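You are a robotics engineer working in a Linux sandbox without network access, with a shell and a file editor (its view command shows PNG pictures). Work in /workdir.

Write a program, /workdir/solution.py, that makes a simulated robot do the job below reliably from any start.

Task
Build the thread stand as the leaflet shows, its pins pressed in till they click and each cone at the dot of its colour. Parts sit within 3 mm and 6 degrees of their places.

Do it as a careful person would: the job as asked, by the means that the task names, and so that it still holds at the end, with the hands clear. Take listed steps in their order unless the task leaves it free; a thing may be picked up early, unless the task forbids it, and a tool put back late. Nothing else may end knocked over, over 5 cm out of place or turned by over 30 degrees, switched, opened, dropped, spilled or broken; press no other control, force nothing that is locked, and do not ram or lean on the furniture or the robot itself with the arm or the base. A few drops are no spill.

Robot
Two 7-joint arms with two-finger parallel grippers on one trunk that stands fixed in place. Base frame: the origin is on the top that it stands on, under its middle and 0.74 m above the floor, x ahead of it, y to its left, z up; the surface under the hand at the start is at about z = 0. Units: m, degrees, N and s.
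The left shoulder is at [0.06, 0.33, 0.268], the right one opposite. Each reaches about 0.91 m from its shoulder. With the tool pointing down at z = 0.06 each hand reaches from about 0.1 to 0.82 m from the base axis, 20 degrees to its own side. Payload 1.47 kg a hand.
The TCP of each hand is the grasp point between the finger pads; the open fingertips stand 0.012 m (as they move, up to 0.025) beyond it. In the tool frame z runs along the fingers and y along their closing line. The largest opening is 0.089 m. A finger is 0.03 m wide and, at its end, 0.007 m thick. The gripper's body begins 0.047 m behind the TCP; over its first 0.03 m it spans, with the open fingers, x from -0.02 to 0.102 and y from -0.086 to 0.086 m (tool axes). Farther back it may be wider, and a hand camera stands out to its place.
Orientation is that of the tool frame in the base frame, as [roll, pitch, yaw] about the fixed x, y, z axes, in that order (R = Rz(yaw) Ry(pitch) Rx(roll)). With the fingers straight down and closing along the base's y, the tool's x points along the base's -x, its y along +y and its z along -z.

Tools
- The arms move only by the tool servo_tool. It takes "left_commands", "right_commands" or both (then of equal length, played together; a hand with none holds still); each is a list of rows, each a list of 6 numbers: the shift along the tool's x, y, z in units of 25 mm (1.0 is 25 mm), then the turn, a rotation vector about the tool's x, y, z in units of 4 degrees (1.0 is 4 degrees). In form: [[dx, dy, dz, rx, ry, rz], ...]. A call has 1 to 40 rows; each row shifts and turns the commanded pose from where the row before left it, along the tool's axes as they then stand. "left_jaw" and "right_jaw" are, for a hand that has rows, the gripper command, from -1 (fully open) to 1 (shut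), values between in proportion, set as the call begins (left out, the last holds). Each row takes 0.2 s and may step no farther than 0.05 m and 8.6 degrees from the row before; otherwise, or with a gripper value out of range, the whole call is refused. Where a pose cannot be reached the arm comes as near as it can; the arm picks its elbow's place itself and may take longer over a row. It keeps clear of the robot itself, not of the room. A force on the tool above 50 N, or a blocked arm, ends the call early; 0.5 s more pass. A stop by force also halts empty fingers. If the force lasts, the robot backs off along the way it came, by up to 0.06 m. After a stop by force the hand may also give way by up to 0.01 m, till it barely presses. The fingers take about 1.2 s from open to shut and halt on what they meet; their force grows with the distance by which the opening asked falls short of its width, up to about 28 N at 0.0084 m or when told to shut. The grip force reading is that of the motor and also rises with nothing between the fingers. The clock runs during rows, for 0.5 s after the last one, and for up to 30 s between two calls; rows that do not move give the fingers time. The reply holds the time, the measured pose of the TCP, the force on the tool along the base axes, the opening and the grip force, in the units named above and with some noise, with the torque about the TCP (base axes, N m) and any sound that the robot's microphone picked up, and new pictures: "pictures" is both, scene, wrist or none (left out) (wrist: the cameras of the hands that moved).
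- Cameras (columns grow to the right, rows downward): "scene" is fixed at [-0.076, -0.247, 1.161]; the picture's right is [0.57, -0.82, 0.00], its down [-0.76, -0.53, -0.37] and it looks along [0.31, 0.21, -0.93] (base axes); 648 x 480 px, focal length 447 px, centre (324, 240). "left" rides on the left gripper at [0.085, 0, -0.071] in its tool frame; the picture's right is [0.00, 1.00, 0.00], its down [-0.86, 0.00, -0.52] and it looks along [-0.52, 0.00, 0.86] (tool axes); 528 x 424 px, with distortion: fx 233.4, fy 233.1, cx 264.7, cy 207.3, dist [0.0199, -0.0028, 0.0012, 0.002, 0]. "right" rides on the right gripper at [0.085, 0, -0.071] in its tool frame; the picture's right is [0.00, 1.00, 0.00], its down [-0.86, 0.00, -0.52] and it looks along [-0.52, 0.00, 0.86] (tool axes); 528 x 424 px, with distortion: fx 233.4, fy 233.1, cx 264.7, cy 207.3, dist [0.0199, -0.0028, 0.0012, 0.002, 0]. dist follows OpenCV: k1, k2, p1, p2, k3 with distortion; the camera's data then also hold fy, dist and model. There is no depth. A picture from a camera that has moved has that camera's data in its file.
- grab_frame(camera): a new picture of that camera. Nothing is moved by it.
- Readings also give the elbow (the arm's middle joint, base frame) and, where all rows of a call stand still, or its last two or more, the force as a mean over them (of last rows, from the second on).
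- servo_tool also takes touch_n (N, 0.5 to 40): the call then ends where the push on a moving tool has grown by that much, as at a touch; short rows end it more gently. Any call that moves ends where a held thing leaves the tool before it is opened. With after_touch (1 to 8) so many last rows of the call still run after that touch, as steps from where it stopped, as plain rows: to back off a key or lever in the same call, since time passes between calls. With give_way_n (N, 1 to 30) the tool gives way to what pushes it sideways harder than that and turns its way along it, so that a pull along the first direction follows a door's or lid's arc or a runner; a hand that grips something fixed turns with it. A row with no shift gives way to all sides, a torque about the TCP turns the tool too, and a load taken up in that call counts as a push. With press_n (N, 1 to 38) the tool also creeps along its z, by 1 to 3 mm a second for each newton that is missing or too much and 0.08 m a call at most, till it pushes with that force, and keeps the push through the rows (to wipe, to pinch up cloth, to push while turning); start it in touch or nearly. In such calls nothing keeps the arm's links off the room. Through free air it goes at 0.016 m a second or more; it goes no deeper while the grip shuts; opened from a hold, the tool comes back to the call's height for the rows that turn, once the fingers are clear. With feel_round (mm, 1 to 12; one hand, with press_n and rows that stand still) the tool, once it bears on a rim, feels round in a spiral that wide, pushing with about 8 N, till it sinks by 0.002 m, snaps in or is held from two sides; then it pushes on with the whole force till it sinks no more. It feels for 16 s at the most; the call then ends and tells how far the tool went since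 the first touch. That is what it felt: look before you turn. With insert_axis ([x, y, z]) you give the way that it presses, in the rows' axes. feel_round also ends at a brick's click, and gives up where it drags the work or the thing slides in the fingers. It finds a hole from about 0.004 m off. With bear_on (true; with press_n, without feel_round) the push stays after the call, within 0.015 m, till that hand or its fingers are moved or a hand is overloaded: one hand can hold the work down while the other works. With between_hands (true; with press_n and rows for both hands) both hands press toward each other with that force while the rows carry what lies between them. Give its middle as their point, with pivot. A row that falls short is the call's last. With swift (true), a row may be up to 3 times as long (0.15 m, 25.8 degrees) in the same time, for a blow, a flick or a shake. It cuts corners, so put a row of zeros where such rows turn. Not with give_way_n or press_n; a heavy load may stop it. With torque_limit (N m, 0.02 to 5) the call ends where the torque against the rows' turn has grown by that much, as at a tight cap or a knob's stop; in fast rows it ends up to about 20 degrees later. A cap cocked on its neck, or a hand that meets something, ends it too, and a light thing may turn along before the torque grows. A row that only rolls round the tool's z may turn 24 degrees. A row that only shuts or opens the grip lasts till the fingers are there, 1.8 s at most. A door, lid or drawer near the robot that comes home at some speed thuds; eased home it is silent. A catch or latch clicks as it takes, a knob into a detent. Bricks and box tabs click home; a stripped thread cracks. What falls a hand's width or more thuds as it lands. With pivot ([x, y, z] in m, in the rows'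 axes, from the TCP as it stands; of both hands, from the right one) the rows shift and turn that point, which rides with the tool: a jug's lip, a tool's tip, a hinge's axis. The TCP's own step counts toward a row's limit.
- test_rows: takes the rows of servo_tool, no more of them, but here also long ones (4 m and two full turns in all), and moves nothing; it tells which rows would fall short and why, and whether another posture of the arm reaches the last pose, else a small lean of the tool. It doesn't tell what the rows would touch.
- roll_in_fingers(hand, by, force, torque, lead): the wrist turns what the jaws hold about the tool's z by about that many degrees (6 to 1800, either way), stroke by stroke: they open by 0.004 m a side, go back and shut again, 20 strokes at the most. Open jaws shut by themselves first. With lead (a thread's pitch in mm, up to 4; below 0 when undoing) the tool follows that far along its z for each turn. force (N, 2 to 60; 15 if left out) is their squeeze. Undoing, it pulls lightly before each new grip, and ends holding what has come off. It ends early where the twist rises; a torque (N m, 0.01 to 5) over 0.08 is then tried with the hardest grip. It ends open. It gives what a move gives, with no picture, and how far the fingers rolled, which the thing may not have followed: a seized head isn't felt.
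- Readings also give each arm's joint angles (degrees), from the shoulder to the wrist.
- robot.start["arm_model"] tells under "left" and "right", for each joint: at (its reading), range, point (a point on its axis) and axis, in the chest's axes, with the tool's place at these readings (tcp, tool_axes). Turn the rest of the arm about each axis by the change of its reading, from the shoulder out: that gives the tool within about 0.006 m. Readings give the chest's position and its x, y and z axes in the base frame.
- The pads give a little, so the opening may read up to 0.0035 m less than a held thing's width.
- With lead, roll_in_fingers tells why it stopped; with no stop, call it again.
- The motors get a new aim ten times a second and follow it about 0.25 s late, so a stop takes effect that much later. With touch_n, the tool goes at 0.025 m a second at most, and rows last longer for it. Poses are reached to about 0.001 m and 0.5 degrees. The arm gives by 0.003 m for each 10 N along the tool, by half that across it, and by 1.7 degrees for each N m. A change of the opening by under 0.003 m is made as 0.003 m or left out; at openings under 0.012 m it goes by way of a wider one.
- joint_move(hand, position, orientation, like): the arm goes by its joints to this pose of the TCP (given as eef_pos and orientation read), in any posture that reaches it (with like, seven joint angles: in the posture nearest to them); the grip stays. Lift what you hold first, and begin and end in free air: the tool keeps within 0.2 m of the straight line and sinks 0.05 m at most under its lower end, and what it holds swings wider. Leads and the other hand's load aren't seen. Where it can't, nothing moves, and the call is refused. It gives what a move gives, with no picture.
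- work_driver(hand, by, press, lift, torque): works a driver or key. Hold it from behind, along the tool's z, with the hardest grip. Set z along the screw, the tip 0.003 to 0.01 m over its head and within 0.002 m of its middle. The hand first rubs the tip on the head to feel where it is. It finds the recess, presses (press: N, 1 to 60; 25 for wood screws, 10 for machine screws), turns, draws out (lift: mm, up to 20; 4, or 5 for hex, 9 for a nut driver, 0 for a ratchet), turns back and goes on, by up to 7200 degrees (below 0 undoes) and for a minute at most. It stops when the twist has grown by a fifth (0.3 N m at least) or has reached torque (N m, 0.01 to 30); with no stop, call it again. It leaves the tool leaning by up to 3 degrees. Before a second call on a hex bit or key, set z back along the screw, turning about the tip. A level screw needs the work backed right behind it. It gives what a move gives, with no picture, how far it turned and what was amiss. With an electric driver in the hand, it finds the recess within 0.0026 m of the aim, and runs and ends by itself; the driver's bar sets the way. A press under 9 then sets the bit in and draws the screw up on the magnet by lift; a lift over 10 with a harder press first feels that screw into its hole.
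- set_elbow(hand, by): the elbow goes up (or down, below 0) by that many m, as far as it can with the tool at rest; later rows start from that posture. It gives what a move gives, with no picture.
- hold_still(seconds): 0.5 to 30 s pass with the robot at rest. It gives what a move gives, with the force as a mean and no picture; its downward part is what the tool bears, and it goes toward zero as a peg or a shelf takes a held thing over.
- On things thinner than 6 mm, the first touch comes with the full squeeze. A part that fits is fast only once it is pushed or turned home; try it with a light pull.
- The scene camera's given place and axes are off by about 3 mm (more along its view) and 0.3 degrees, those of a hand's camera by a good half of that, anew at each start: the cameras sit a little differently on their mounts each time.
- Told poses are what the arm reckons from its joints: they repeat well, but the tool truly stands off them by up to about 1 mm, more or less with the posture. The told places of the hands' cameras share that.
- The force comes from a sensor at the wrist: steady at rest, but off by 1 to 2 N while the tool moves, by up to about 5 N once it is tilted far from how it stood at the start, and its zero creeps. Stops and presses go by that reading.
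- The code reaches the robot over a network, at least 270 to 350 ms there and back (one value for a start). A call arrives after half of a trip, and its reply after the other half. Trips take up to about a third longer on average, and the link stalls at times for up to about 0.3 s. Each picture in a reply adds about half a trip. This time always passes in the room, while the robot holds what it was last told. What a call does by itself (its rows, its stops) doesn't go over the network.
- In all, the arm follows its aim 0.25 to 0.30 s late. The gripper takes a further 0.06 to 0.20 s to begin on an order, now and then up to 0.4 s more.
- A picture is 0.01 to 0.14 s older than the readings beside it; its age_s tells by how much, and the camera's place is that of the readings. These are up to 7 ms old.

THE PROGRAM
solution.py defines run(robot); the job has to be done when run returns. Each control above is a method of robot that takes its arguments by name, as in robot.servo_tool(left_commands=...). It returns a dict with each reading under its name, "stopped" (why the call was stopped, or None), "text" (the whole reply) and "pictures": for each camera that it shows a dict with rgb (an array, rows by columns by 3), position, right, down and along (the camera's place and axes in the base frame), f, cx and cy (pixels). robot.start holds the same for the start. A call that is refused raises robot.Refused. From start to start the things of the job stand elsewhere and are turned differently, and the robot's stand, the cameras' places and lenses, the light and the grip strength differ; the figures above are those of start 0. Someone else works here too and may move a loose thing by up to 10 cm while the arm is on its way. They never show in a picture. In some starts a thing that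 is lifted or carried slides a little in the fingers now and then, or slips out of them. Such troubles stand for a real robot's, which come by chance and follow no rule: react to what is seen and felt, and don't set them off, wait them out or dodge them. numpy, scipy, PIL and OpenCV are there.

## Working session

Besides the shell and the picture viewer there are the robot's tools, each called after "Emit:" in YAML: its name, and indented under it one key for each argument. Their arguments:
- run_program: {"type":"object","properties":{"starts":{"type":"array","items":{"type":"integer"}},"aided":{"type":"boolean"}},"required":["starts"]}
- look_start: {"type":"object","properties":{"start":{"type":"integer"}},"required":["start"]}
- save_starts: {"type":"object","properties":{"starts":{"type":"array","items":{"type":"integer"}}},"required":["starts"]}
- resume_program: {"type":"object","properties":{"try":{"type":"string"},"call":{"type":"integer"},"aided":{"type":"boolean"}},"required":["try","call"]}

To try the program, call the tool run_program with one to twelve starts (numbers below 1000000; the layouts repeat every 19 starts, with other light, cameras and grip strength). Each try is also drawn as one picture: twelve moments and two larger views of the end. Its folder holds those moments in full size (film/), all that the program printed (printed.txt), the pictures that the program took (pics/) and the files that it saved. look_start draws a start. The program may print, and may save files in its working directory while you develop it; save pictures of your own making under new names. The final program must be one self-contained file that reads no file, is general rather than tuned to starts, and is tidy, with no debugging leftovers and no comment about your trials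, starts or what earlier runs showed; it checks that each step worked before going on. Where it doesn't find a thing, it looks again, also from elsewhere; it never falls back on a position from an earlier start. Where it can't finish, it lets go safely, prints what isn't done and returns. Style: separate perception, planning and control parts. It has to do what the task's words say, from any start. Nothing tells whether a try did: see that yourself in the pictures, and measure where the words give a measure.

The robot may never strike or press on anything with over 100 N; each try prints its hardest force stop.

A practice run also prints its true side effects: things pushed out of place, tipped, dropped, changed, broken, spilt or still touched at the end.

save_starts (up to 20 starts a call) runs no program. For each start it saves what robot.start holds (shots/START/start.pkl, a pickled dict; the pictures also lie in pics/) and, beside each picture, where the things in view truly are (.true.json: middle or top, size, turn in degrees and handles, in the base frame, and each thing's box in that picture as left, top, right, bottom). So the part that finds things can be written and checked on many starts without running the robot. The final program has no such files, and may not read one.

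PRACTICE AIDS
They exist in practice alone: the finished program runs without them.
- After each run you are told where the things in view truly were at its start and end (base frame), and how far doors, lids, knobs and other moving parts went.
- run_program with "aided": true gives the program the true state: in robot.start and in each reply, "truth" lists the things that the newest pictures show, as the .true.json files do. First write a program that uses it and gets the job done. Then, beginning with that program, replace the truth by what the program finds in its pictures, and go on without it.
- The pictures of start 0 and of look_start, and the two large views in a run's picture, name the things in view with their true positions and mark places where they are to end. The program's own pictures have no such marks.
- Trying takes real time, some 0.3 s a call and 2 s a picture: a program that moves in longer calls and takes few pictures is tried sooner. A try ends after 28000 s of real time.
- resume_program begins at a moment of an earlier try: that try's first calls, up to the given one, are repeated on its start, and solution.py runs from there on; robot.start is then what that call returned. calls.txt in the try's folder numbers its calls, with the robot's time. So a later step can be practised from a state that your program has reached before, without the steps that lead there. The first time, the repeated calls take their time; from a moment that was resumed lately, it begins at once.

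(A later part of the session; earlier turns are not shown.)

```bash
cd /workdir/dev; cat p3c_find.py p3d_scene.py
```

```text
# =====================================================================================
# Perception: finding things on the table
# =====================================================================================


class TopView:
    """The edges of several pictures, laid onto level planes over a patch of the table."""

    def __init__(self, views, low, high, cell):
        self.views, self.cell = views, cell
        self.grid = np.stack(np.meshgrid(np.arange(low[0], high[0], cell), np.arange(low[1], high[1], cell),
                                         indexing="ij"), -1).astype(np.float32)
        self._planes = {}

    def _edges_of(self, view, z):
        shape = self.grid.shape[:2]
        points = np.dstack([self.grid[::4, ::4], np.full(self.grid[::4, ::4].shape[:2], z)])
        sparse = np.dstack([view.project(points), unit(view.pose.p - points)[..., 2]]).astype(np.float32)
        rows, columns = np.indices(shape, np.float32) / 4
        u, v, steepness = cv2.split(cv2.remap(sparse, columns, rows, cv2.INTER_LINEAR, borderMode=cv2.BORDER_REPLICATE))
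        seen = (cv2.remap(view.clear, u, v, cv2.INTER_NEAREST) > 0) & (steepness > 0.5)
        blur = 0.4 * self.cell * view.focal[0] / max(view.pose.p[2] - z, 0.05)
        image = cv2.remap(cv2.GaussianBlur(np.log(view.rgb + 20), (0, 0), blur), u, v, cv2.INTER_LINEAR)
        image = cv2.GaussianBlur(image, (0, 0), 0.7)
        gx, gy = cv2.Sobel(image, cv2.CV_32F, 0, 1, scale=1 / 8), cv2.Sobel(image, cv2.CV_32F, 1, 0, scale=1 / 8)
        xx, yy, xy = (cv2.transform(product, np.full((1, 3), 1 / 3)) for product in (gx * gx, gy * gy, gx * gy))
        energy = xx + yy + np.float32(0.015 ** 2)
        planes = [(xx - yy) / energy, 2 * xy / energy]
        for tone in (BRIGHT, WARM):
            sx, sy = cv2.transform(gx, tone[None]), cv2.transform(gy, tone[None])
            length = np.sqrt(sx * sx + sy * sy + np.float32(0.025 ** 2))
            planes += [sx / length, sy / length]
        return np.stack(planes + [np.ones_like(energy)]) * seen

    def planes(self, z):
        """Doubled edge direction, slope of brightness and slope of warmth at a height, as means over the views."""
        level = round(z / 0.0045)
        if level not in self._planes:
            total = sum(self._edges_of(view, 0.0045 * level) for view in self.views)
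            self._planes[level] = total[:-1] / np.maximum(total[-1], 1)
        return self._planes[level]

    def scores(self, outline, most=56):
        """How well the outline, seen from above, fits with its origin over each cell."""
        points, along, outward, visible = outline.seen_from(vec(0, 0, 10))
        chosen = np.flatnonzero(visible & (np.abs(along[:, 2]) < 0.5))
        chosen = chosen[np.linspace(0, len(chosen) - 1, min(most, len(chosen))).round().astype(int)]
        total = np.zeros(self.grid.shape[:2], np.float32)
        for k in chosen:
            normal = unit(vec(along[k, 1], -along[k, 0]))
            nx, ny = normal if normal @ outward[k, :2] > 0 else -normal
            bright, warm = outline.tone[k] @ BRIGHT, outline.tone[k] @ WARM
            weights = (0, 0, -bright * nx, -bright * ny, -warm * nx, -warm * ny) if outline.tone[k].any() else (
                nx * nx - ny * ny, 2 * nx * ny)
            shift = np.round(points[k, :2] / self.cell).astype(int)
            source, target = (tuple(slice(max(s * d, 0), max(size + min(s * d, 0), 0))
                                    for d, size in zip(shift, total.shape)) for s in (1, -1))
            for plane, weight in zip(self.planes(points[k, 2]), weights):
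                if abs(weight) > 0.01 and total[target].size:
                    cv2.scaleAdd(plane[source], weight, total[target], total[target])
        return total / len(chosen)

    def peaks(self, kind, poses, count):
        """The best places of a kind of thing that stands in one of the poses, shifted over the patch."""
        best, which = np.full(self.grid.shape[:2], -1, np.float32), np.zeros(self.grid.shape[:2], int)
        for index, pose in enumerate(poses):
            score = self.scores(kind.outline.moved(pose))
            which[score > best] = index
            best = np.maximum(best, score)
        tops = np.argwhere((best == ndimage.maximum_filter(best, 7)) & (best > 0.2))
        tops = tops[np.argsort(-best[tuple(tops.T)])[:count]]
        return [poses[which[i, j]].shifted(vec(*self.grid[i, j], 0)) for i, j in tops]


def headings_for(kind, rest):
    """The turns about the vertical under which a thing at rest has to be looked for."""
    if kind.is_round and rest != "lying":
        return [0.0]
    length = max(kind.height / 2, kind.radius)
    span = {BASE: 2 * np.pi, HOLDER: 2 * np.pi, CONE: 2 * np.pi}.get(kind, 2 * np.pi if rest == "on edge" else np.pi)
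    turns = np.arange(0, span, 2.5 * kind.cell / length)
    return turns[turns < 0.9] - 0.45 if kind in (PIN_BOARD, CONE_BOARD) else turns


def play_of(kind, rest, shift, rise):
    """Prior spread of a resting thing's pose, in shift and turn."""
    if kind.is_round and rest != "lying":
        return vec(shift, shift, rise, 0, 0, 0)
    turn = shift / max(kind.height / 2, kind.radius)
    tilt = 0 if kind in (BASE, PIN_BOARD, CONE_BOARD) else min(turn, 0.04)
    return vec(shift, shift, rise, tilt, tilt, turn)


def refit(views, thing, shift, rise=0.0005, screens=(), outline=None):
    """The thing, fitted to the views from where it is thought to be."""
    depth = min(norm(view.pose.p - thing.middle) for view in views)
    reaches = np.geomspace(np.clip(1.5 * shift * views[0].focal[0] / depth, 2, 10), 1.5, 3)
    fit = fit_outline(views, outline or thing.kind.outline, thing.pose, play_of(thing.kind, thing.rest, shift, rise),
                      Pose(thing.middle), reaches, screens)
    return replace(thing, pose=fit.pose, support=fit.support, seen=fit.seen)


def refit_widely(views, thing, frame, play, starts, screens=()):
    """Fits a thing that may have slid or tipped, from several `starts` (changes about `frame`).

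    The first start is the likeliest; another has to fit clearly better."""
    fits = [fit_outline(views, thing.kind.outline, nudged(thing.pose, start, frame), play, frame, (5, 3, 2, 1.5), screens)
            for start in starts]
    best = max(fits, key=lambda fit: fit.support + 0.05 * (fit is fits[0]))
    return replace(thing, pose=best.pose, support=best.support, seen=best.seen)


def refit_held(views, thing, frame, screens=()):
    """Fits a held part, which can only slide and turn between the pads; `frame` has the tool's axes there."""
    lengthwise = frame.R.T @ thing.pose.axis
    starts = [vec(*(slide * lengthwise), 0, turn, 0) for slide in (0, -0.009, 0.009) for turn in (0, -0.16, 0.16)]
    return refit_widely(views, thing, frame, vec(0.003, 0.0012, 0.004, 0.015, 0.06, 0.015), starts, screens)


def candidates(views, kind, rest, low, high, count):
    """Rough places where a thing of this kind may rest in a patch of the table."""
    margin = max(kind.height / 2, kind.radius)
    top = TopView(views, low - margin, high + margin, kind.cell)
    level = 0.0045 if kind.height else 0.0
    poses = [Pose((0, 0, level), rot_z(turn)) @ kind.rests[rest] for turn in headings_for(kind, rest)]
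    found = [Thing(kind, pose.raised(-level), rest) for pose in top.peaks(kind, poses, 2 * count)]
    return [thing for thing in found if (low < thing.middle[:2]).all() and (thing.middle[:2] < high).all()][:count]


def hue_gap(a, b):
    return np.abs((a - b + 180) % 360 - 180)


def colours_of(views, surface, pose):
    """The colours of a surface's points, wherever a view shows them."""
    colours = [np.zeros((0, 3))]
    for view in views:
        points, _, _, visible = surface.seen_from(pose.inv() @ view.pose.p)
        points = (pose @ points)[visible]
        points = points[view.shows(points)]
        if len(points):
            colours.append(view.colours(view.project(points)) / view.tint)
    return np.concatenate(colours).astype(np.float32)


def hue_of(colours, least_saturation):
    """The hue (degrees) that most of the colours share, or None."""
    if len(colours) < 5:
        return None
    hues, saturations, _ = cv2.cvtColor(np.maximum(colours, 0)[None], cv2.COLOR_RGB2HSV)[0].T
    alike = (hue_gap(hues[:, None], hues) < 15) & (saturations > least_saturation)
    best = np.argmax(alike.sum(1))
    return float(hues[best]) if alike[best].mean() > 0.55 else None


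# =====================================================================================
# Perception: what stands where
# =====================================================================================

SURE, DOUBTFUL = 0.55, 0.35  # support above which a thing is taken as found, and below which as gone


def levelled(pose, z=0.0):
    return Pose((*pose.p[:2], z), rot_z(pose.yaw))


def overlap(thing, solids):
    """How deep the core of a thing lies in any of the solids."""
    core = thing.pose @ thing.kind.hull[:, :3]
    return max((-(solid.distance(core) - 0.5 * thing.kind.hull[:, 3]).min() for solid in solids), default=-1.0)


class Scene:
    """The base, the two boards, the loose parts and the parts built so far (these in the base's frame)."""

    def __init__(self):
        self.fixtures = {}
        self.furniture = []
        self.loose = []
        self.built = []
        self.dot_hues = []

    @property
    def base(self):
        return self.fixtures[BASE].pose

    def in_place(self, thing):
        return thing.placed(self.base) if thing in self.built else thing

    def at_station(self, x):
        return [thing for thing in self.built if abs(thing.pose.p[0] - x) < 0.02]

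    def solids(self, *left_out):
        """The solids of all loose and built parts."""
        return [solid for thing in self.loose + self.built if thing not in left_out
                for solid in self.in_place(thing).solids]

    def supports(self):
        return [TABLE] + [solid for thing in self.fixtures.values() for solid in thing.solids]

    def level_at(self, point):
        """Height of the table, board or base plate under a point."""
        plates = [thing.solids[0] for thing in self.fixtures.values()]
        return max([2 * plate.half[2] for plate in plates if plate.distance(vec(*point[:2], 0.004)[None]) < 0.004],
                   default=0.0)

    def open_spots(self, kind, near, count=3):
        """Level places, nearest to a point first, with room for a part and for a hand around it."""
        grid = np.array([(x, y, 0.03) for x in np.arange(0.18, 0.5, 0.03) for y in np.arange(-0.6, 0.6, 0.03)])
        size = max(kind.height / 2, kind.radius)
        boards = [self.fixtures[board].solids[0] for board in (PIN_BOARD, CONE_BOARD)]
        solids = self.solids() + self.furniture + COLUMNS + HEAD_POST + self.supports()[1:]
        room = np.min([solid.distance(grid) for solid in solids if solid.pose.p[2] + solid.half[2] > 0.012], 0) - size
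        edge = np.min([np.abs(replace(board, half=board.half + EZ).distance(grid)) for board in boards], 0) - size
        costs = np.linalg.norm((grid - near)[:, :2], axis=1) + 10 * np.maximum(0.07 - room, 0) + 50 * np.maximum(-edge, 0)
        spots = []
        for spot in grid[np.argsort(costs)]:
            if len(spots) < count and all(norm((spot - other)[:2]) > 0.08 for other in spots):
                spots.append(vec(*spot[:2], self.level_at(spot)))
        return spots

    def missing(self, kind):
        """How many parts of a kind are neither built in nor known to lie somewhere."""
        return NEEDED[kind] - sum(t.kind is kind for t in self.built) - len(self.at_hand(kind))

    def at_hand(self, kind, hue=None):
        return [t for t in self.loose if t.kind is kind and t.support >= DOUBTFUL and hue in (None, t.hue)]

    # ---- base and boards

    def spot_fixture(self, views, kind, low, high):
        """Searches a patch of the table for the base or a board."""
        found = [refit([view], thing, 2 * kind.cell, 0.004, self.solids())
                 for view in views for thing in candidates([view], kind, "standing", low, high, 6)]
        found = [thing for thing in found if thing.seen >= 0.6 * len(kind.outline)]
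        best = max(found, key=lambda thing: thing.support, default=None)
        if best is None or best.support < (0.8 if kind is BASE else 0.62):
            return False
        self.move_fixture(kind, best.pose)
        return True

    def furnish(self):
        """Places the walls, the leaflet and the tub, which stand around the pin board."""
        self.furniture = [solid.moved(Pose(self.fixtures[PIN_BOARD].pose.p)) for solid in AROUND_PIN_BOARD]

    def move_fixture(self, kind, pose):
        """Notes a new place of the base or a board; what stands in a board's slots goes along."""
        pose, before = levelled(pose), self.fixtures.get(kind)
        for part, (board, slots) in SLOTS.items():
            if board is kind and before is None:
                self.loose += [Thing(part, pose @ slot, "in its slot", 1.0) for slot in slots]
            elif board is kind:
                for thing in self.loose:
                    if thing.kind is part and thing.rest == "in its slot":
                        thing.pose = pose @ before.pose.inv() @ thing.pose
        self.fixtures[kind] = Thing(kind, pose)

    def sight_base(self, views, screens=()):
        """The base as these views show it from its known place."""
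        return refit(views, self.fixtures[BASE], 0.002, 0.001, self.solids() + list(screens),
                     BASE.outline + BOSS_HOLES)

    def anchor(self, view, base, screens=()):
        """Shifts a view's camera so that it sees the base at a given pose; tells whether the base was clear in it."""
        seen = self.sight_base([view], screens)
        view.pose = base @ seen.pose.inv() @ view.pose
        return seen.seen >= 40 and seen.support >= SURE

    def read_dots(self, views):
        """Notes the hues of the dots, and returns the camera's tint, which the pale plate gives away."""
        tint = np.median(colours_of(views, PLATE_FACE, self.base), 0) / PLATE_COLOUR
        hues = [hue_of(colours_of(views, dot, self.base) / tint, 0.1) for dot in DOTS]
        if None not in hues:
            self.dot_hues = hues
        return tint

    # ---- built parts

    def sight_top(self, views, host, base, screens):
        """Notes how a built pin or mast leans, and returns how far its top stands aside."""
        thing, sway = host.placed(base), 0.02 if host.kind is MAST else 0.008
        fit = fit_outline(views, thing.kind.outline, thing.pose, vec(0.0003, 0.0003, 0.0005, sway, sway, 0),
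                          thing.pose, (4, 2, 1.5), self.solids(host) + screens)
        if fit.support >= SURE and fit.seen >= 10:
            host.pose = base.inv() @ fit.pose
        top, station = host.pose @ vec(0, 0, host.kind.height), min((0.0,) + STATIONS, key=lambda x: abs(x - host.pose.p[0]))
        return base.R @ vec(top[0] - station, top[1], 0)

    def sight_built(self, views, thing, base):
        """A part that has just been let go, as the views show it: in its seat, or stuck above it."""
        placed, tilt = thing.placed(base), 0.03
        starts = [vec(0, 0, rise, 0, 0, 0) for rise in (0, 0.006, 0.012, -0.006)]
        seen = refit_widely(views, placed, Pose(placed.middle), vec(0.002, 0.002, 0.003, tilt, tilt, 0.02), starts,
                            self.solids(*self.at_station(thing.pose.p[0])))
        return seen.placed(base.inv())

    # ---- loose parts

    def _dot_hue_of(self, views, cone):
        hue = hue_of(colours_of(views, THREAD, cone.pose), 0.3)
        if hue is not None:
            nearest = min(self.dot_hues, key=lambda dot: hue_gap(dot, hue))
            if hue_gap(nearest, hue) < 30:
                return nearest
        return None

    def spot(self, views, kind, centre, radius):
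        """Searches the table around a point for parts of a kind and keeps the best of all known."""
        low, high = centre[:2] - radius, centre[:2] + radius
        screens = self.solids(*[thing for thing in self.loose if thing.kind is kind or thing.support < SURE])
        found = []
        for rest in kind.rests:
            for thing in candidates(views, kind, rest, low, high, 4 + NEEDED[kind]):
                thing.pose = thing.pose.raised(self.level_at(thing.middle))
                thing = refit(views, thing, 2 * kind.cell, 0.001, screens)
                if kind is CONE:
                    thing.hue = self._dot_hue_of(views, thing)
                if thing.support >= SURE and thing.seen >= 0.25 * len(kind.outline) and (
                        kind is not CONE or thing.hue is not None):
                    found.append(thing)
        self._keep_best(kind, found)

    def _keep_best(self, kind, found):
        built = [thing for thing in self.built if thing.kind is kind]
        others = [thing for thing in self.loose if thing.kind is not kind]
        taken = self.furniture + HEAD_POST + COLUMNS + self.solids(*self.loose)
        kept = []
        for thing in sorted(found + [t for t in self.loose if t.kind is kind], key=lambda t: -t.support):
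            rivals = kept + [t for t in others if t.support > thing.support]
            if (len(kept) + len(built) < NEEDED[kind]
                    and overlap(thing, taken + [solid for t in rivals for solid in t.solids]) < 0
                    and (thing.hue is None or thing.hue not in [t.hue for t in kept + built])):
                kept.append(thing)
        self.loose = others + kept

    def check(self, view, but):
        """The loose parts, but for one, that the view should show and does not."""
        gone = []
        for thing in self.loose:
            if (thing is not but and thing.kind not in SLOTS and thing.support >= DOUBTFUL
                    and norm(thing.middle - view.pose.p) < 0.35 and view.shows(thing.middle[None], border=25)):
                seen = refit([view], thing, 0.003, 0.001, self.solids(thing))
                if seen.seen >= 0.3 * len(thing.kind.outline) and seen.support < 0.25:
                    gone.append(thing)
        return gone
```

```bash
cd /workdir/dev; cat p4_plan.py p4b_grips.py
```

```text
# =====================================================================================
# Planning: free space, postures and paths
# =====================================================================================


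class Stuck(Exception):
    """A step cannot be carried out as things stand."""


SIGHT = 0.04  # gaps wider than this do not matter
ROOMY = 0.012  # a hand that has this much room is content


def sphere_gap(a, ra, b, rb):
    square = (a ** 2).sum(-1)[..., None] + (b ** 2).sum(-1)[..., None, :] - 2 * a @ np.swapaxes(b, -1, -2)
    return (np.sqrt(np.maximum(square, 0)) - ra[:, None] - rb).min((-1, -2))


def gap_between(a, b):
    return float(sphere_gap(a[:, :3], a[:, 3], b[:, :3], b[:, 3]))


class Space:
    """What one arm has to keep clear of; on a stroke, the hand may pass close by the `near` solids."""

    def __init__(self, hand, solids, near, other_arm):
        self.hand, self.solids, self.spheres = hand, solids + near, other_arm
        self.allowance = np.repeat([0, ROOMY], [len(solids), len(near)])
        middles = np.array([solid.pose.p for solid in self.solids])
        extents = np.array([np.abs(solid.pose.R) @ solid.half for solid in self.solids])
        self.low, self.high = middles - extents, middles + extents

    def _gap(self, centres, radii, lenient=False):
        points, r = centres.reshape(-1, 3), np.tile(radii, len(centres))
        gap = np.full(len(points), SIGHT)
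        low, high = points.min(0) - radii.max() - SIGHT, points.max(0) + radii.max() + SIGHT
        for k in np.flatnonzero(((self.high > low) & (self.low < high)).all(1)):
            distance = self.solids[k].distance(points) - r
            gap = np.minimum(gap, distance + lenient * self.allowance[k] * (distance > 0))
        gap = gap.reshape(len(centres), -1).min(1)
        reach = self.spheres[:, 3:]
        near = self.spheres[((self.spheres[:, :3] + reach > low) & (self.spheres[:, :3] - reach < high)).all(1)]
        if len(near):
            gap = np.minimum(gap, sphere_gap(centres, radii, near[:, :3], near[:, 3]) - 0.006)
        return gap

    def tool_gap(self, poses, tool):
        """Least gap between the hand alone and the things around it, over the poses."""
        return self._gap(np.stack([pose @ tool[:, :3] for pose in poses]), tool[:, 3], True).min()

    def arm_gap(self, q, tool, with_tool=True):
        """Gap between the arm and everything else, itself included, in each posture."""
        links = placed_spheres(self.hand, np.atleast_2d(q), tool)
        gaps = [self._gap(*link) - 0.004 for link in links[1:6]]
        gaps += [np.minimum(sphere_gap(*links[i], *links[j]) - room, SIGHT) for (i, j), room in LINK_PAIRS.items()]
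        if with_tool:
            gaps.append(self._gap(*links[6]))
        return np.min(gaps, 0)


@dataclass
class Stroke:
    """One way to run the tool along straight lines through `poses`; its work is done at the second one.

    Once planned, it has the arm's postures at its beginning and at its work."""
    poses: list
    tool: np.ndarray
    cost: float = 0.0
    grip: object = None
    postures: tuple = ()

    @property
    def work(self):
        return self.poses[:2][-1]


def samples_along(poses):
    out = [poses[0]]
    for a, b in zip(poses, poses[1:]):
        count = int(np.ceil(max(norm(b.p - a.p) / 0.012, a.turn_to(b) / 5)))
        out += [a.toward(b, (i + 1) / count) for i in range(count)]
    return out


def posture_cost(hand, q):
    """Prefers the plain posture, away from joint limits and from a stretched or folded arm."""
    weakest = np.linalg.svd(jacobian(hand, q), compute_uv=False)[..., -1]
    return (4 * np.maximum(0.25 - limit_margin(q), 0) + 40 * np.maximum(0.05 - weakest, 0)
            + 3 * np.maximum(np.abs(q[..., 1]) - 0.9, 0) + 0.15 * np.abs(q[..., 4]) + 0.15 * np.abs(q[..., 2]))


def run_along(space, poses, tool, postures, caution=1.0):
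    """What it costs to run the tool through the poses from each posture, and where the arm ends.

    The cost is infinite where the arm cannot."""
    q, left, costs, ends = postures, np.arange(len(postures)), np.zeros(len(postures)), postures.copy()
    samples = samples_along(poses)
    for index, pose in enumerate(samples):
        if not len(q):
            break
        before = q
        q, missed = follow(space.hand, q, pose, 2)
        free = (missed < 5e-4) & (limit_margin(q) > 0.07 * caution) & (np.abs(q - before).max(1) < 0.3 - 0.1 * caution)
        if index % 3 == 0 or index == len(samples) - 1:
            gap = space.arm_gap(q, tool, with_tool=False)
            free &= gap > 0.005 * caution - 0.003
            costs[left] = np.maximum(costs[left], 3 * np.maximum(1 - gap / 0.025, 0) ** 2 + posture_cost(space.hand, q))
        costs[left[~free]] = np.inf
        q, left = q[free], left[free]
    ends[left] = q
    return costs, ends


def with_best_posture(space, stroke, postures, start):
    """The stroke in the cheapest of the postures for its work, and with that added to its cost."""
    costs, entries = run_along(space, stroke.poses[1::-1], stroke.tool, postures)
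    free = np.isfinite(costs)
    if len(stroke.poses) > 2:
        costs[free] = np.maximum(costs[free], run_along(space, stroke.poses[1:], stroke.tool, postures[free])[0])
    costs += travel_cost(start, entries) + 4 * np.maximum(0.12 - np.abs(entries[:, 1]), 0)
    best = costs.argmin()
    return replace(stroke, cost=stroke.cost + costs[best], postures=(entries[best], postures[best]))


def travel_cost(start, postures):
    return 0.4 * np.linalg.norm((postures - start) * JOINT_COST, axis=1)


def best_stroke(space, strokes, start, least=0.002):
    """The cheapest of the strokes that the whole arm can run freely, or None."""
    best = Stroke([], None, np.inf)
    for tier, group in itertools.groupby(sorted(strokes, key=lambda s: s.cost), lambda s: int(s.cost)):
        if tier + 0.5 > best.cost:
            break
        options = []
        for stroke in group:
            postures = postures_for(space.hand, stroke.work)
            gap = space.tool_gap(samples_along(stroke.poses), stroke.tool) if len(postures) else -1
            if gap >= least:
                stroke = replace(stroke, cost=stroke.cost + 3 * max(1 - gap / ROOMY, 0))
                hopes = stroke.cost + posture_cost(space.hand, postures) + 0.7 * travel_cost(start, postures)
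                options.append((stroke, postures, hopes))
        for stroke, postures, hopes in sorted(options, key=lambda option: option[2].min()):
            if hopes.min() < best.cost:
                best = min(best, with_best_posture(space, stroke, postures[hopes < best.cost], start), key=lambda s: s.cost)
    return best if best.poses else None


class PathFinder:
    """Joint-space paths: straight where that is free, else by two random trees."""

    def __init__(self, space, tool, start, goal, random, margin=0.025):
        self.space, self.tool, self.random, self.margin = space, tool, random, margin
        self.ends = np.array([start, goal])
        self.end_gaps = space.arm_gap(self.ends, tool)

    def free_share(self, a, b):
        """The share of the way from a to b that is free; near the ends less room is asked for."""
        share = np.linspace(0, 1, int(np.abs((b - a) * JOINT_COST).sum() / 0.04) + 2)
        q = a + share[:, None] * (b - a)
        away = np.linalg.norm((q[:, None] - self.ends) * JOINT_COST, axis=2)
        needed = np.minimum(self.margin, (self.end_gaps - 0.001 + 0.015 * away).min(1))
        blocked = np.flatnonzero(self.space.arm_gap(q, self.tool) < needed)
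        return 1.0 if not len(blocked) else share[max(blocked[0] - 2, 0)]

    def _grow(self, tree, target):
        nearest = int(np.argmin([norm((node - target) * JOINT_COST) for node, _ in tree]))
        origin = tree[nearest][0]
        share = self.free_share(origin, target)
        if share * norm(target - origin) > 0.03 or share == 1:
            tree.append((origin + share * (target - origin), nearest))
        return share == 1

    def _shorten(self, path):
        for _ in range(2):
            short, i = [path[0]], 0
            while i < len(path) - 1:
                i = next(j for j in range(len(path) - 1, i, -1)
                         if j == i + 1 or self.free_share(path[i], path[j]) == 1)
                short.append(path[i])
            path = short[::-1]
        return path

    def _via(self, tries=60):
        """The shortest of some ways over one posture in between."""
        a, b = self.ends
        spread = self.random.uniform(0.1, 0.6, (tries * 3, 1)) * self.random.normal(size=(tries * 3, 7))
        vias = np.clip(a + self.random.uniform(0, 1, (tries * 3, 1)) * (b - a) + spread,
                       JOINT_LOW + 0.1, JOINT_HIGH - 0.1)
        vias = vias[self.space.arm_gap(vias, self.tool) > self.margin]
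        lengths = sum(np.linalg.norm((vias - end) * JOINT_COST, axis=1) for end in self.ends)
        for via in vias[np.argsort(lengths)[:tries]]:
            if self.free_share(a, via) == 1 and self.free_share(b, via) == 1:
                return [a, via, b]
        return None

    def find(self, straight=True, rounds=300):
        if straight and self.free_share(*self.ends) == 1:
            return list(self.ends)
        path = self._via()
        if path:
            return path
        trees = [[(end, -1)] for end in self.ends]
        for i in range(rounds):
            mine, other = trees[i % 2], trees[1 - i % 2]
            around = mine[self.random.integers(len(mine))][0]
            target = around + self.random.normal(size=7) * self.random.choice([0.25, 0.5, 0.9])
            count = len(mine)
            self._grow(mine, np.clip(target, JOINT_LOW + 0.1, JOINT_HIGH - 0.1))
            if len(mine) > count and self._grow(other, mine[-1][0]):
                halves = []
                for tree in trees:
                    chain, k = [], len(tree) - 1
                    while k >= 0:
                        chain.append(tree[k][0])
                        k = tree[k][1]
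                    halves.append(chain)
                return self._shorten(halves[0][::-1] + halves[1][1:])
        return None


def split_for_joint_move(hand, a, b):
    """Cuts a joint-space line into pieces along which the tool neither swings wide nor sinks.

    Where the wrist passes through its straight position or lifts the tool, the pieces are short."""
    q = np.linspace(a, b, 15)
    points, axes = link_frames(hand, q)[-1]
    swing = np.linalg.norm(points - np.linspace(points[0], points[-1], 15), axis=1).max()
    sink = min(points[0, 2], points[-1, 2]) - points[:, 2].min()
    is_awkward = np.abs(q[:, 5]).min() < 0.25 or axes[:, 2, 2].max() > -0.45
    if swing < 0.14 and sink < 0.035 and not (is_awkward and np.abs(b - a).max() > 0.4):
        return [b]
    middle = (a + b) / 2
    return split_for_joint_move(hand, a, middle) + split_for_joint_move(hand, middle, b)


# =====================================================================================
# Planning: the building steps, grips and strokes
# =====================================================================================

CEILING = 0.145  # nothing but the mast and the guide on it reaches this height
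STEEPEST = 62  # degrees between the tool and straight down
MEETING_POINTS = (vec(0.36, 0, 0.27), vec(0.3, 0.05, 0.36), vec(0.4, -0.05, 0.42))


@dataclass
class Step:
    """One part's place on the base: its foot's height when seated, and when it first meets its `host`.

    A part with a `drop` is let go that far above its seat."""
    kind: Kind
    x: float
    seat: float
    mouth: float
    host: Kind = None
    hue: float = None
    drop: float = 0.0

    @property
    def depth(self):
        return self.mouth - self.seat - self.drop

    def pose(self, turn=0.0):
        return Pose((self.x, 0, self.seat), rot_z(turn))

    def __str__(self):
        return self.kind.name + (f" {STATIONS.index(self.x) + 1}" if self.x in STATIONS else "")


def building_steps(dot_hues):
    """The leaflet's order. A pad is let go where the palm stops it, and slides down the rest of its pin."""
    return ([Step(PIN, x, 0.017, BOSS_TOP) for x in STATIONS]
            + [Step(PAD, x, 0.017, 0.114, PIN, drop=0.03) for x in STATIONS]
            + [Step(HOLDER, x, 0.029, 0.114, PIN) for x in STATIONS]
            + [Step(CONE, x, 0.025, 0.114, PIN, hue) for x, hue in zip(STATIONS, dot_hues)]
            + [Step(MAST, 0, 0.017, SOCKET_TOP), Step(GUIDE, 0, 0.201, 0.217, MAST)])


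@dataclass(eq=False)
class Hold:
    """A place where the finger pads may take a part, in the part's frame; a final one serves to build it in."""
    point: tuple
    width: float
    across: np.ndarray = None
    cost: float = 0.0
    is_final: bool = True


HOLDS = {
    PIN: [Hold((0, 0, 0.052), 0.009), Hold((0, 0, 0.075), 0.009, cost=1)]
         + [Hold((0, 0, z), 0.009, is_final=False) for z in (0.016, 0.032)],
    PAD: [Hold((0, 0, 0.004), 0.054)],
    HOLDER: [Hold((0, 0, 0.029), 0.033), Hold((0, 0, 0.02), 0.034, cost=1)],
    CONE: [Hold((0, 0, 0.082), 0.042), Hold((0, 0, 0.066), 0.046, cost=1), Hold((0, 0, 0.035), 0.052, is_final=False)],
    MAST: [Hold((0, 0, 0.158), 0.008, EX), Hold((0, 0, 0.158), 0.016, EY, 1)]
          + [Hold((0, 0, z), width, across, cost, False)
             for z, cost in ((0.1, 0), (0.05, 1)) for width, across in ((0.008, EX), (0.016, EY))],
    GUIDE: [Hold((0, 0, 0.024), 0.025, EY)]
           + [Hold((side * x, 0, 0.022), width, across, cost, False) for side in (-1, 1)
              for x, cost in ((0.045, 0), (0.09, 2)) for width, across in ((0.025, EY), (0.008, EZ))]}


@dataclass
class Grip:
    """The tool's pose in a part's frame."""
    hold: Hold
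    pose: Pose

    @property
    def opening(self):
        return min(self.hold.width + 0.018, FULL_OPENING)

    @property
    def lean(self):
        """Degrees between the tool and straight down while the part is built in."""
        return angle_between(self.pose.axis, -EZ)

    @property
    def is_final(self):
        return self.hold.is_final and self.lean < 55

    @property
    def spheres(self):
        return moved_spheres(self.pose, hand_spheres(self.opening))


def grips_on(thing, level=-1.0):
    """The grips that come at a thing from above and keep the fingertips off the level that it rests on."""
    up = thing.pose.R[2]
    for hold in HOLDS[thing.kind]:
        if hold.across is not None:
            closings = [hold.across, -hold.across]
        elif abs(up[2]) > 0.7:
            closings = list(rot_z(np.radians(np.arange(0, 360, 20))) @ thing.pose.R[0] * vec(1, 1, 0))
        else:
            closings = [np.cross(up, EZ), np.cross(EZ, up)]
        for closing in map(unit, closings):
            straight = -EZ if abs(closing[2]) < 0.5 else EY
            for angle in np.radians(np.arange(-180, 180, 15)):
                approach = rot_of(angle * closing) @ straight
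                if angle_between(approach, -up) <= STEEPEST and abs(closing @ up) < 0.4:
                    pose = _tool_on(hold, np.column_stack([np.cross(closing, approach), closing, approach]),
                                    up, (thing.pose @ vec(*hold.point))[2] - level)
                    if pose:
                        yield Grip(hold, pose)


def _tool_on(hold, axes, up, height):
    """Puts the hold in the middle of the pads, or as much nearer to their lowest corner as the level asks."""
    tip, (slant, _, down) = fingertip(hold.width), up @ axes
    for aside in (0.0, 0.008):
        beyond = max(0.012, tip + (0.0015 + (0.015 - aside) * abs(slant) - height) / -down)
        if beyond < tip - 0.0025:
            return Pose(hold.point - axes @ vec(-np.sign(slant) * aside, 0, beyond), axes)
    return None


def takeovers(kind, grip):
    """The final grips, best first, with which the other hand can take a part that is held so."""
    held = grip.spheres
    finals = [other for other in grips_on(Thing(kind, Pose())) if other.is_final
              and 20 < angle_between(other.pose.axis, grip.pose.axis) < 140
              and norm(vec(*other.hold.point) - grip.hold.point) > 0.03]
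    for other in sorted(finals, key=takeover_cost(grip)):
        if gap_between(other.spheres, held) > 0.009:
            yield other


def takeover_cost(grip):
    return lambda other: (other.hold.cost + other.lean / 12
                          + max(angle_between(other.pose.axis, grip.pose.axis) - 100, 0) / 8)


def rests_within_reach(kind, grip):
    """(rank, name, pose) of each way to put a part down from a grip with the tool not too flat."""
    closing = grip.pose.R[:, 1]
    rolls = np.arctan2(closing[0], closing[1]) * kind.is_round + vec(0, np.pi)
    for rank, (name, rest) in enumerate(kind.rests.items()):
        for pose in (rest @ Pose(R=rot_z(roll)) for roll in rolls):
            tool = pose @ grip.pose
            if angle_between(tool.axis, -EZ) <= STEEPEST and abs(tool.R[2, 1]) < 0.3:
                yield rank, name, pose


def grip_cost(thing, grip):
    """What a grip costs, with the hand-over or the putting down that it calls for."""
    cost = grip.hold.cost + angle_between(thing.pose.R @ grip.pose.axis, -EZ) / 20
    if grip.is_final:
        return cost + grip.lean / 15
    other = next(takeovers(thing.kind, grip), None)
    if other:
        return cost + 4 + takeover_cost(grip)(other)
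    return cost + 10 + 3 * min((rank for rank, _, _ in rests_within_reach(thing.kind, grip)), default=3)


def pick_stroke(thing, grip, cost=0.0):
    """From high up along the tool's axis to the grip, then straight up."""
    at = thing.pose @ grip.pose
    way = max((CEILING + 0.025 - at.p[2]) / -at.axis[2], 0.085)
    lowest = (thing.pose @ thing.kind.hull[:, :3])[:, 2].min() - 0.01
    return Stroke([at.shifted(-way * at.axis), at, at.raised(max(CEILING - lowest, 0.03))],
                  hand_spheres(grip.opening), cost, grip)


def retreat_from(at):
    """Back along the tool's axis, then up."""
    clear = at.shifted(-0.06 * at.axis)
    return [clear, clear.raised(max(CEILING + 0.03 - clear.p[2], 0.02))]


def put_stroke(goal, grip, rise, cost=0.0):
    """From above down to where the held part stands at `goal`, and away."""
    at = goal @ grip.pose
    return Stroke([at.raised(rise), at, *retreat_from(at)], hand_spheres(grip.opening), cost, grip)


def building_strokes(base, step, grip):
    rise = max(CEILING, step.mouth + 0.04) - step.seat - step.drop
    turns = np.radians(np.arange(0, 360, 20 if step.kind.is_round else 180))
    return [put_stroke((base @ step.pose(turn)).raised(step.drop), grip, rise) for turn in turns]


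def resting_strokes(spots, kind, grip):
    """Strokes that put a held part down on one of the spots, at best the way up in which it is built in."""
    return [put_stroke(Pose(spot + 0.003 * EZ, rot_z(turn)) @ pose, grip, CEILING - spot[2], 3 * rank + 0.5 * order)
            for rank, _, pose in rests_within_reach(kind, grip) for order, spot in enumerate(spots)
            for turn in np.radians(np.arange(0, 360, 30))]


def meeting_strokes(giver, kind, grip):
    """Pairs of strokes, best first, in which the hands stand in a V and pass a part from one to the other."""
    across = -np.sign(SHOULDER[giver][1]) * EY
    for other in itertools.islice(takeovers(kind, grip), 12):
        down, over = unit(grip.pose.axis + other.pose.axis), unit(grip.pose.axis - other.pose.axis)
        in_part = Pose(grip.hold.point, np.column_stack([np.cross(over, down), over, down]))
        for point, turn in itertools.product(MEETING_POINTS, np.radians([0, -35, 35])):
            part = Pose(point, rot_z(turn) @ np.column_stack([np.cross(across, -EZ), across, -EZ])) @ in_part.inv()
            give, take = part @ grip.pose, part @ other.pose
            yield (Stroke([give, give, give.shifted(-0.08 * give.axis)], None, 0.0, grip),
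                   Stroke([take.shifted(-0.11 * take.axis), take], hand_spheres(other.opening), 0.0, other))


def viewing_strokes(target, distance, headings, lean, tool, cost=0.0):
    """Tool poses from which the hand's camera looks at a point."""
    turns = [tool_down(heading, lean) for heading in headings]
    return [Stroke([Pose(target - turn @ (distance * CAMERA_LOOKS + CAMERA_AT), turn)], tool, cost) for turn in turns]


def watching_strokes(target, eye, is_hidden, tool):
    """Tool poses whose camera sees a point from the side, across the line of sight from another `eye`."""
    turns = [(tool_down(heading, lean), lean) for heading in range(0, 360, 30) for lean in (5, 28, 50)]
    strokes = []
    for side, slope, distance in itertools.product(range(0, 360, 30), (38, 53), (0.26, 0.34)):
        camera = target + distance * rot_z(np.radians(side)) @ rot_y(np.radians(-slope)) @ EX
        parallax = norm(np.cross(unit(camera - target), unit(eye - target)))
        if parallax > 0.5 and not is_hidden(camera):
            for turn, lean in turns:
                sight = turn.T @ unit(target - camera)
                off_centre = angle_between(sight, CAMERA_LOOKS)
                if off_centre < 33 and sight[0] > -0.55:
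                    cost = 4 * (1 - parallax) + 8 * (distance - 0.26) + off_centre / 60 + lean / 80
                    strokes.append(Stroke([Pose(camera - turn @ CAMERA_AT, turn)], tool, cost))
    return strokes


def parking_strokes(hand, tool, busy):
    """Places above the things and around the own shoulder, at best far from a `busy` point."""
    spots = [SHOULDER[hand] + vec(0.36 * np.cos(a), 0.36 * np.sin(a), 0.12) for a in np.radians(range(-80, 81, 20))]
    return [Stroke([Pose(spot, tool_down(heading))], tool, 10 * max(0.5 - norm((spot - busy)[:2]), 0))
            for spot in spots for heading in range(0, 360, 60)]
```

```bash
cd /workdir/dev; cat p5_control.py p5b_crew.py p6_survey.py
```

```text
# =====================================================================================
# Control: one arm with its hand and camera
# =====================================================================================


class Slipped(Stuck):
    """The held part has left the fingers."""

    def __init__(self, arm):
        super().__init__(f"the {arm.held.kind.name} has slipped out of the {arm.hand} hand")
        self.arm = arm


def rows_between(a, b, step):
    """Rows for servo_tool that carry the tool straight from one pose to another."""
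    count = max(1, int(np.ceil(max(norm(b.p - a.p) / step, a.turn_to(b) / 7))))
    poses = [a.toward(b, i / count) for i in range(count + 1)]
    moves = [before.inv() @ after for before, after in zip(poses, poses[1:])]
    return [[*(move.p / 0.025).tolist(), *(np.degrees(rotvec_of(move.R)) / 4).tolist()] for move in moves]


class Arm:
    """Moves one arm. `readings` is the robot's latest reply, shared by both arms."""

    def __init__(self, robot, hand, readings):
        self.robot, self.hand, self.readings = robot, hand, readings
        self.aim = self.pose
        self.mount, self.tint = Pose(), 1.0
        self.held = self.grip = None
        self.heard_click = False

    @property
    def pose(self):
        turn = Rotation.from_euler("xyz", self.readings[f"{self.hand}_orientation"], degrees=True)
        return Pose(self.readings[f"{self.hand}_eef_pos"], turn.as_matrix())

    @property
    def q(self):
        return joints_from(self.hand, self.readings[f"{self.hand}_joint angles"])

    @property
    def opening(self):
        return self.readings[f"{self.hand}_opening"]

    def grips(self, width):
        """Whether the fingers press on something of about that width."""
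        return self.opening > 0.45 * width and self.readings[f"{self.hand}_grip_force"] > 0.8

    @property
    def load(self):
        """The held part, in the base frame."""
        return self.held and replace(self.held, pose=self.pose @ self.grip.pose.inv())

    @property
    def grip_frame(self):
        """The tool's axes at the place where the part is held."""
        return Pose(self.load.pose @ vec(*self.grip.hold.point), self.pose.R)

    def correct_grip(self, seen):
        """Takes note of how the held part has been seen to sit in the fingers."""
        if seen.support >= 0.45:
            self.grip = replace(self.grip, pose=seen.pose.inv() @ self.pose)

    def hull(self, loaded=True):
        spheres = hand_spheres(self.opening)
        if self.held and loaded:
            return np.vstack([spheres, moved_spheres(self.grip.pose.inv(), self.held.kind.hull)])
        return spheres

    def spheres(self, loaded=True):
        return arm_spheres(self.hand, self.q, self.hull(loaded))

    def _take(self, reply):
        self.readings.update(reply)
        self.heard_click |= any(line.startswith("heard") and ("snap" in line or "click" in line)
                                for line in reply["text"].splitlines())
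        if reply["stopped"] or norm(self.pose.p - self.aim.p) > 0.004:
            self.aim = self.pose
        if self.held and not self.grips(self.grip.hold.width):
            raise Slipped(self)
        return reply

    def servo(self, target, step=0.03, opening=None, wait=0, **options):
        """Runs the tool straight to a pose and returns the reply."""
        rows = rows_between(self.aim, target, max(step, norm(target.p - self.aim.p) / 36)) + [[0.0] * 6] * wait
        options[f"{self.hand}_commands"] = rows
        if opening is not None:
            options[f"{self.hand}_jaw"] = float(np.clip(1 - 2 * opening / FULL_OPENING, -1, 1))
        reply = self.robot.servo_tool(**options)
        self.aim = target
        return self._take(reply)

    def move(self, target, step=0.03, **options):
        """A straight move through free air, which has to arrive."""
        stopped = self.servo(target, step, **options)["stopped"]
        if stopped or norm(self.pose.p - target.p) > 0.006:
            raise Stuck(f"the {self.hand} hand did not get where it should ({stopped or 'out of reach'})")

    def feel_to(self, target, force, step=0.005, **options):
        """Moves until the hand meets something; returns how much of the way is left."""
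        way = unit(target.p - self.aim.p)
        self.servo(target, step, touch_n=force, **options)
        return float((target.p - self.pose.p) @ way)

    def feel_round(self, reach, force):
        """Feels for a hole below the held part and pushes the part into it; tells whether it was found."""
        down = (self.pose.R.T @ -EZ).tolist()
        stopped = self.servo(self.aim, wait=2, press_n=force, feel_round=reach, insert_axis=down)["stopped"]
        self.aim = self.pose
        return self.heard_click or "sank" in (stopped or "")

    def close(self, kind, width):
        """Shuts the fingers on a part, but only lightly on felt; tells whether they hold it."""
        for _ in range(2):
            if not self.servo(self.aim, opening=width - 0.006 if kind is PAD else 0.0, wait=2)["stopped"]:
                break
        return self.grips(width) and 0.75 * width - 0.002 < self.opening < width + 0.008

    def release(self):
        opening = self.grip.opening
        self.held = self.grip = None
        self.servo(self.aim, opening=opening, wait=1)

    def swing_to(self, q):
        """Goes by the joints to a posture, in smaller steps where the robot refuses a large one.

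        False if the arm ends in another posture."""
        target = tool_pose(self.hand, q)
        try:
            reply = self.robot.joint_move(
                hand=self.hand, position=target.p.tolist(), like=joints_as_read(self.hand, q).tolist(),
                orientation=Rotation.from_matrix(target.R).as_euler("xyz", degrees=True).tolist())
        except self.robot.Refused:
            if np.abs(self.q - q).max() > 0.15:
                return self.swing_to((self.q + q) / 2) and self.swing_to(q)
            self.move(target)
        else:
            self.aim = target
            if self._take(reply)["stopped"]:
                raise Stuck(f"the {self.hand} arm was stopped ({reply['stopped']})")
        return np.abs(self.q - q).max() < 0.35


# =====================================================================================
# Control: both arms in the scene
# =====================================================================================

ALL_HEADINGS = range(0, 360, 30)
NO_SPHERES = np.zeros((0, 4))
ELBOW_ROOM = 0.04  # between the two arms


class Crew:
    """Takes the arms to where they are needed, clear of the scene and of each other."""

    def __init__(self, robot, scene):
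        readings = dict(robot.start)
        self.arms = [Arm(robot, hand, readings) for hand in HANDS]
        self.scene = scene
        self.unseen = []
        self.tried = []
        self.random = np.random.default_rng(0)

    def other(self, arm):
        return self.arms[arm is self.arms[0]]

    def nearest_first(self, point):
        return sorted(self.arms, key=lambda arm: norm(point[:2] - SHOULDER[arm.hand][:2]))

    def space(self, arm, spheres, near=()):
        """The room for an arm beside some spheres. Its hand may pass close by the things `near`."""
        scene, shoulder = self.scene, drum(0.085, 0, 0.34, SHOULDER[self.other(arm).hand][:2])
        solids = scene.solids(*near) + scene.furniture + self.unseen + HEAD_POST + COLUMNS + [shoulder]
        close = scene.supports() + [solid for thing in near for solid in scene.in_place(thing).solids]
        return Space(arm.hand, solids, close, spheres)

    def plan(self, arm, strokes, near=(), beside=NO_SPHERES, least=0.002):
        """The best of the strokes, or None. Those like one that has just been tried count as worse."""
        def wariness(pose):
            return 1.5 * sum(hand == arm.hand and norm(pose.p - before.p) < 0.03 and pose.turn_to(before) < 35
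                             for hand, before in self.tried)

        strokes = [replace(stroke, cost=stroke.cost + wariness(stroke.work)) for stroke in strokes]
        return best_stroke(self.space(arm, beside, near), strokes, arm.q, least)

    def travel(self, arm, posture):
        for attempt in range(5):
            if postures_alike(arm.hand, arm.q, posture):
                return
            space = self.space(arm, self.other(arm).spheres())
            path = PathFinder(space, arm.hull(), arm.q, posture, self.random).find(attempt < 2)
            if path and all(arm.swing_to(q) for a, b in zip(path, path[1:])
                            for q in split_for_joint_move(arm.hand, a, b)):
                return
            if not path and attempt:
                break
        raise Stuck(f"the {arm.hand} arm finds no way")

    def begin(self, arm, stroke, near=()):
        """Takes the arm to the beginning of a stroke, and makes sure that it can run it from there."""
        self.tried.append((arm.hand, stroke.work))
        self.make_room(arm, stroke)
        self.travel(arm, stroke.postures[0])
        space = self.space(arm, self.other(arm).spheres(), near)
        if np.isinf(run_along(space, stroke.poses, stroke.tool, arm.q[None], caution=0.0)[0][0]):
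            raise Stuck(f"the {arm.hand} arm has come to a posture that does not serve")

    def make_room(self, arm, stroke):
        """Takes the other arm, if it is free, out of this one's way to a stroke, or else at least off the stroke."""
        other = self.other(arm)
        for count in () if other.held else (6, 1):
            postures = [*np.linspace(stroke.postures[0], arm.q, count, endpoint=False), stroke.postures[1]]
            zone = np.vstack([arm_spheres(arm.hand, q, arm.hull())[::2] for q in postures])
            if gap_between(other.spheres(), zone) > ELBOW_ROOM:
                return
            if self.park(other, stroke.work.p, zone + vec(0, 0, 0, ELBOW_ROOM)):
                return

    def park(self, arm, busy, zone=NO_SPHERES):
        beside = np.vstack([zone, self.other(arm).spheres()])
        stroke = self.plan(arm, parking_strokes(arm.hand, arm.hull(), busy), beside=beside, least=0.02)
        return stroke is not None and self.manages(arm, stroke)

    def manages(self, arm, stroke):
        """Takes a free arm to the beginning of a stroke if there is a way."""
        try:
            self.travel(arm, stroke.postures[0])
        except Stuck:
            self.tried.append((arm.hand, stroke.work))
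            return False
        return True

    def rise(self):
        """Lifts any hand that is down among the things straight up."""
        for arm in self.arms:
            lowest = (moved_spheres(arm.pose, arm.hull()) @ vec(0, 0, 1, -1)).min()
            if lowest < CEILING - 0.02:
                arm.feel_to(arm.aim.raised(CEILING - lowest), 30)

    # ---- looking

    def view(self, arm):
        """The hand camera's latest picture."""
        spheres = np.vstack([each.spheres(loaded=False) for each in self.arms])
        return View(arm.readings["pictures"][arm.hand], spheres, arm.mount, arm.tint)

    def look(self, arm, target=None, **options):
        """Comes to rest, at `target` if given, and takes a picture."""
        arm.move(target or arm.aim, wait=1, pictures="wrist", **options)
        return self.view(arm)

    def look_at(self, arm, point, distance, headings=ALL_HEADINGS, leans=(28, 10)):
        """A view of a point from above by a free hand, or None if it cannot get to one."""
        strokes = [stroke for k, lean in enumerate(leans) for stroke in
                   viewing_strokes(point, distance, headings, lean, hand_spheres(FULL_OPENING), 1.5 * k)]
        other = self.other(arm)
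        stroke = self.plan(arm, strokes, beside=other.spheres() if other.held else NO_SPHERES, least=0.012)
        if stroke is None:
            return None
        self.make_room(arm, stroke)
        return self.look(arm, opening=FULL_OPENING) if self.manages(arm, stroke) else None

    def views_of(self, point, offsets, distance=0.34):
        """Views of places around a point, by the nearer free hand or else by the other."""
        for arm in self.nearest_first(point):
            views = [] if arm.held else [self.look_at(arm, vec(point[0] + dx, point[1] + dy, 0), distance)
                                         for dx, dy in offsets]
            if any(views):
                return [view for view in views if view]
        return []

    def post_watcher(self, arm, point, stroke, screens):
        """Sets the other hand to watch a point at which this one runs a stroke; None if it cannot."""
        watcher, hull = self.other(arm), arm.spheres(loaded=False)
        busy = np.vstack([arm.spheres()] + [arm_spheres(arm.hand, q, stroke.tool) for q in stroke.postures]
                         + [moved_spheres(pose, stroke.tool) for pose in stroke.poses])
        targets = point + np.outer([0, 0.015, 0.03], EZ)

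        def is_hidden(eye):
            return hidden_by(screens, eye, targets).any() or behind_spheres(hull, eye, targets).any()

        strokes = watching_strokes(point, arm.pose @ CAMERA_AT, is_hidden, watcher.hull())
        for _ in range(2):
            post = self.plan(watcher, strokes, beside=busy + vec(0, 0, 0, 0.012), least=0.015)
            if post and self.manages(watcher, post):
                return watcher
        return None
# =====================================================================================
# The job: looking around
# =====================================================================================

SEARCH_PATCHES = {PIN_BOARD: ((0.22, 0.05), (0.48, 0.58)), CONE_BOARD: ((0.22, -0.62), (0.48, -0.1)),
                  BASE: ((0.12, -0.32), (0.48, 0.28))}
SCANS = {PIN_BOARD: ((PAD, HOLDER), ((-0.03, 0), (0.05, 0.15), (0.05, -0.05))),
         CONE_BOARD: ((CONE, GUIDE), ((-0.11, -0.1), (-0.11, 0.12), (0.04, 0)))}


class Survey:
    """Finds out where things are, at the start and whenever one is not where it was."""

    def __init__(self, crew):
        self.crew, self.scene = crew, crew.scene
        self.lost = []

    def take_stock(self):
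        crew, scene = self.crew, self.scene
        wall = (crew.arms[0].spheres() @ vec(0, 1, 0, 1)).max() + 0.012
        crew.unseen = [block((0.2, -1, 0), (1, 1, 0.22)), block((0.52, -1, 0), (1, 1, 0.29)),
                       block((-2, wall, -1), (2, 2, 2))]
        views = [crew.view(arm) for arm in crew.arms if arm.hand in arm.readings["pictures"]]
        for kind, (low, high) in SEARCH_PATCHES.items():
            self.find_fixture(kind, vec(*low), vec(*high), views)
            scene.furnish()
            crew.unseen = crew.unseen[:1]
        crew.unseen = [block((0.1, -1, 0), (1, 1, 0.12))]
        for arm in crew.arms:
            self.calibrate(arm)
        for board, (kinds, offsets) in SCANS.items():
            middle = scene.fixtures[board].pose.p
            views = crew.views_of(middle, offsets)
            self.adjust_board(board, views)
            scene.furnish()
            for kind in kinds if views else ():
                scene.spot(views, kind, middle - vec(0.07, 0, 0), 0.33)
        for board, (kinds, _) in SCANS.items():
            for kind in kinds:
                self.hunt(kind, scene.fixtures[board].pose.p, lambda: scene.missing(kind) <= 0)
        crew.unseen = []

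    def find_fixture(self, kind, low, high, views):
        """Looks for the base or a board in the views so far, then from more places over its patch."""
        if self.scene.spot_fixture(views, kind, low, high):
            return
        middle = (low + high) / 2
        for offset in ((0, 0), (0, -0.12), (0, 0.12), (-0.08, 0), (0.06, -0.06), (0.06, 0.06)):
            for view in self.crew.views_of(middle, [offset], 0.45):
                views.append(view)
                if self.scene.spot_fixture([view], kind, low, high):
                    return
        raise Stuck(f"the {kind.name} is nowhere to be seen")

    def adjust_board(self, kind, views):
        if views:
            board = refit(views, self.scene.fixtures[kind], 0.006, 0.001, self.scene.solids())
            if board.support >= SURE:
                self.scene.move_fixture(kind, board.pose)

    def calibrate(self, arm):
        """Learns how the hand's camera sits on its mount by looking at the base from all sides."""
        scene = self.scene
        for _ in range(3):
            yaw, middle = np.degrees(scene.base.yaw), scene.base @ vec(0, -0.03, PLATE_TOP)
            views = [self.crew.look_at(arm, middle, distance, [yaw + side + k for k in (-20, 0, 20)], (lean, 15))
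                     for side, lean, distance in ((0, 28, 0.25), (90, 0, 0.27), (180, 28, 0.25), (270, 0, 0.27))]
            views = [view for view in views if view]
            mount, fit = fit_mount(views, DOT_EDGES + BOSS_HOLES, scene.base)
            if len(views) > 1 and fit.support >= 0.72:
                arm.mount = mount
                scene.move_fixture(BASE, fit.pose)
                tint = scene.read_dots(views)
                if scene.dot_hues:
                    arm.tint = tint
                    return
            self.find_base()
        raise Stuck(f"the {arm.hand} camera does not make out the base's dots")

    def note_gone(self, thing):
        thing.support = 0.0
        self.lost.append((thing.kind, thing.middle))

    def look_for_lost(self):
        while self.lost:
            kind, point = self.lost.pop()
            if kind is BASE:
                self.find_base()
            else:
                self.hunt(kind, point, lambda: self.scene.missing(kind) <= 0, 0.3)

    def find_base(self):
        middle = self.scene.base.p[:2]
        self.find_fixture(BASE, middle - 0.16, middle + 0.16, [])

    def hunt(self, kind, point, found, reach=1.0):
        """Searches the table for parts of a kind, outwards from a point, until found() holds."""
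        board = self.scene.fixtures[PIN_BOARD].pose.p
        grid = [board + vec(x, y, 0) for x in (-0.24, -0.06, 0.12) for y in np.arange(0.16, -1.0, -0.18)]
        spots = [spot for spot in grid if norm((spot - point)[:2]) < reach]
        for spot in [point] + sorted(spots, key=lambda spot: norm((spot - point)[:2])):
            if found():
                return
            views = self.crew.views_of(spot, ((0.03, -0.04), (-0.03, 0.04)), 0.3)
            if views:
                self.scene.spot(views, kind, spot, 0.2)
```

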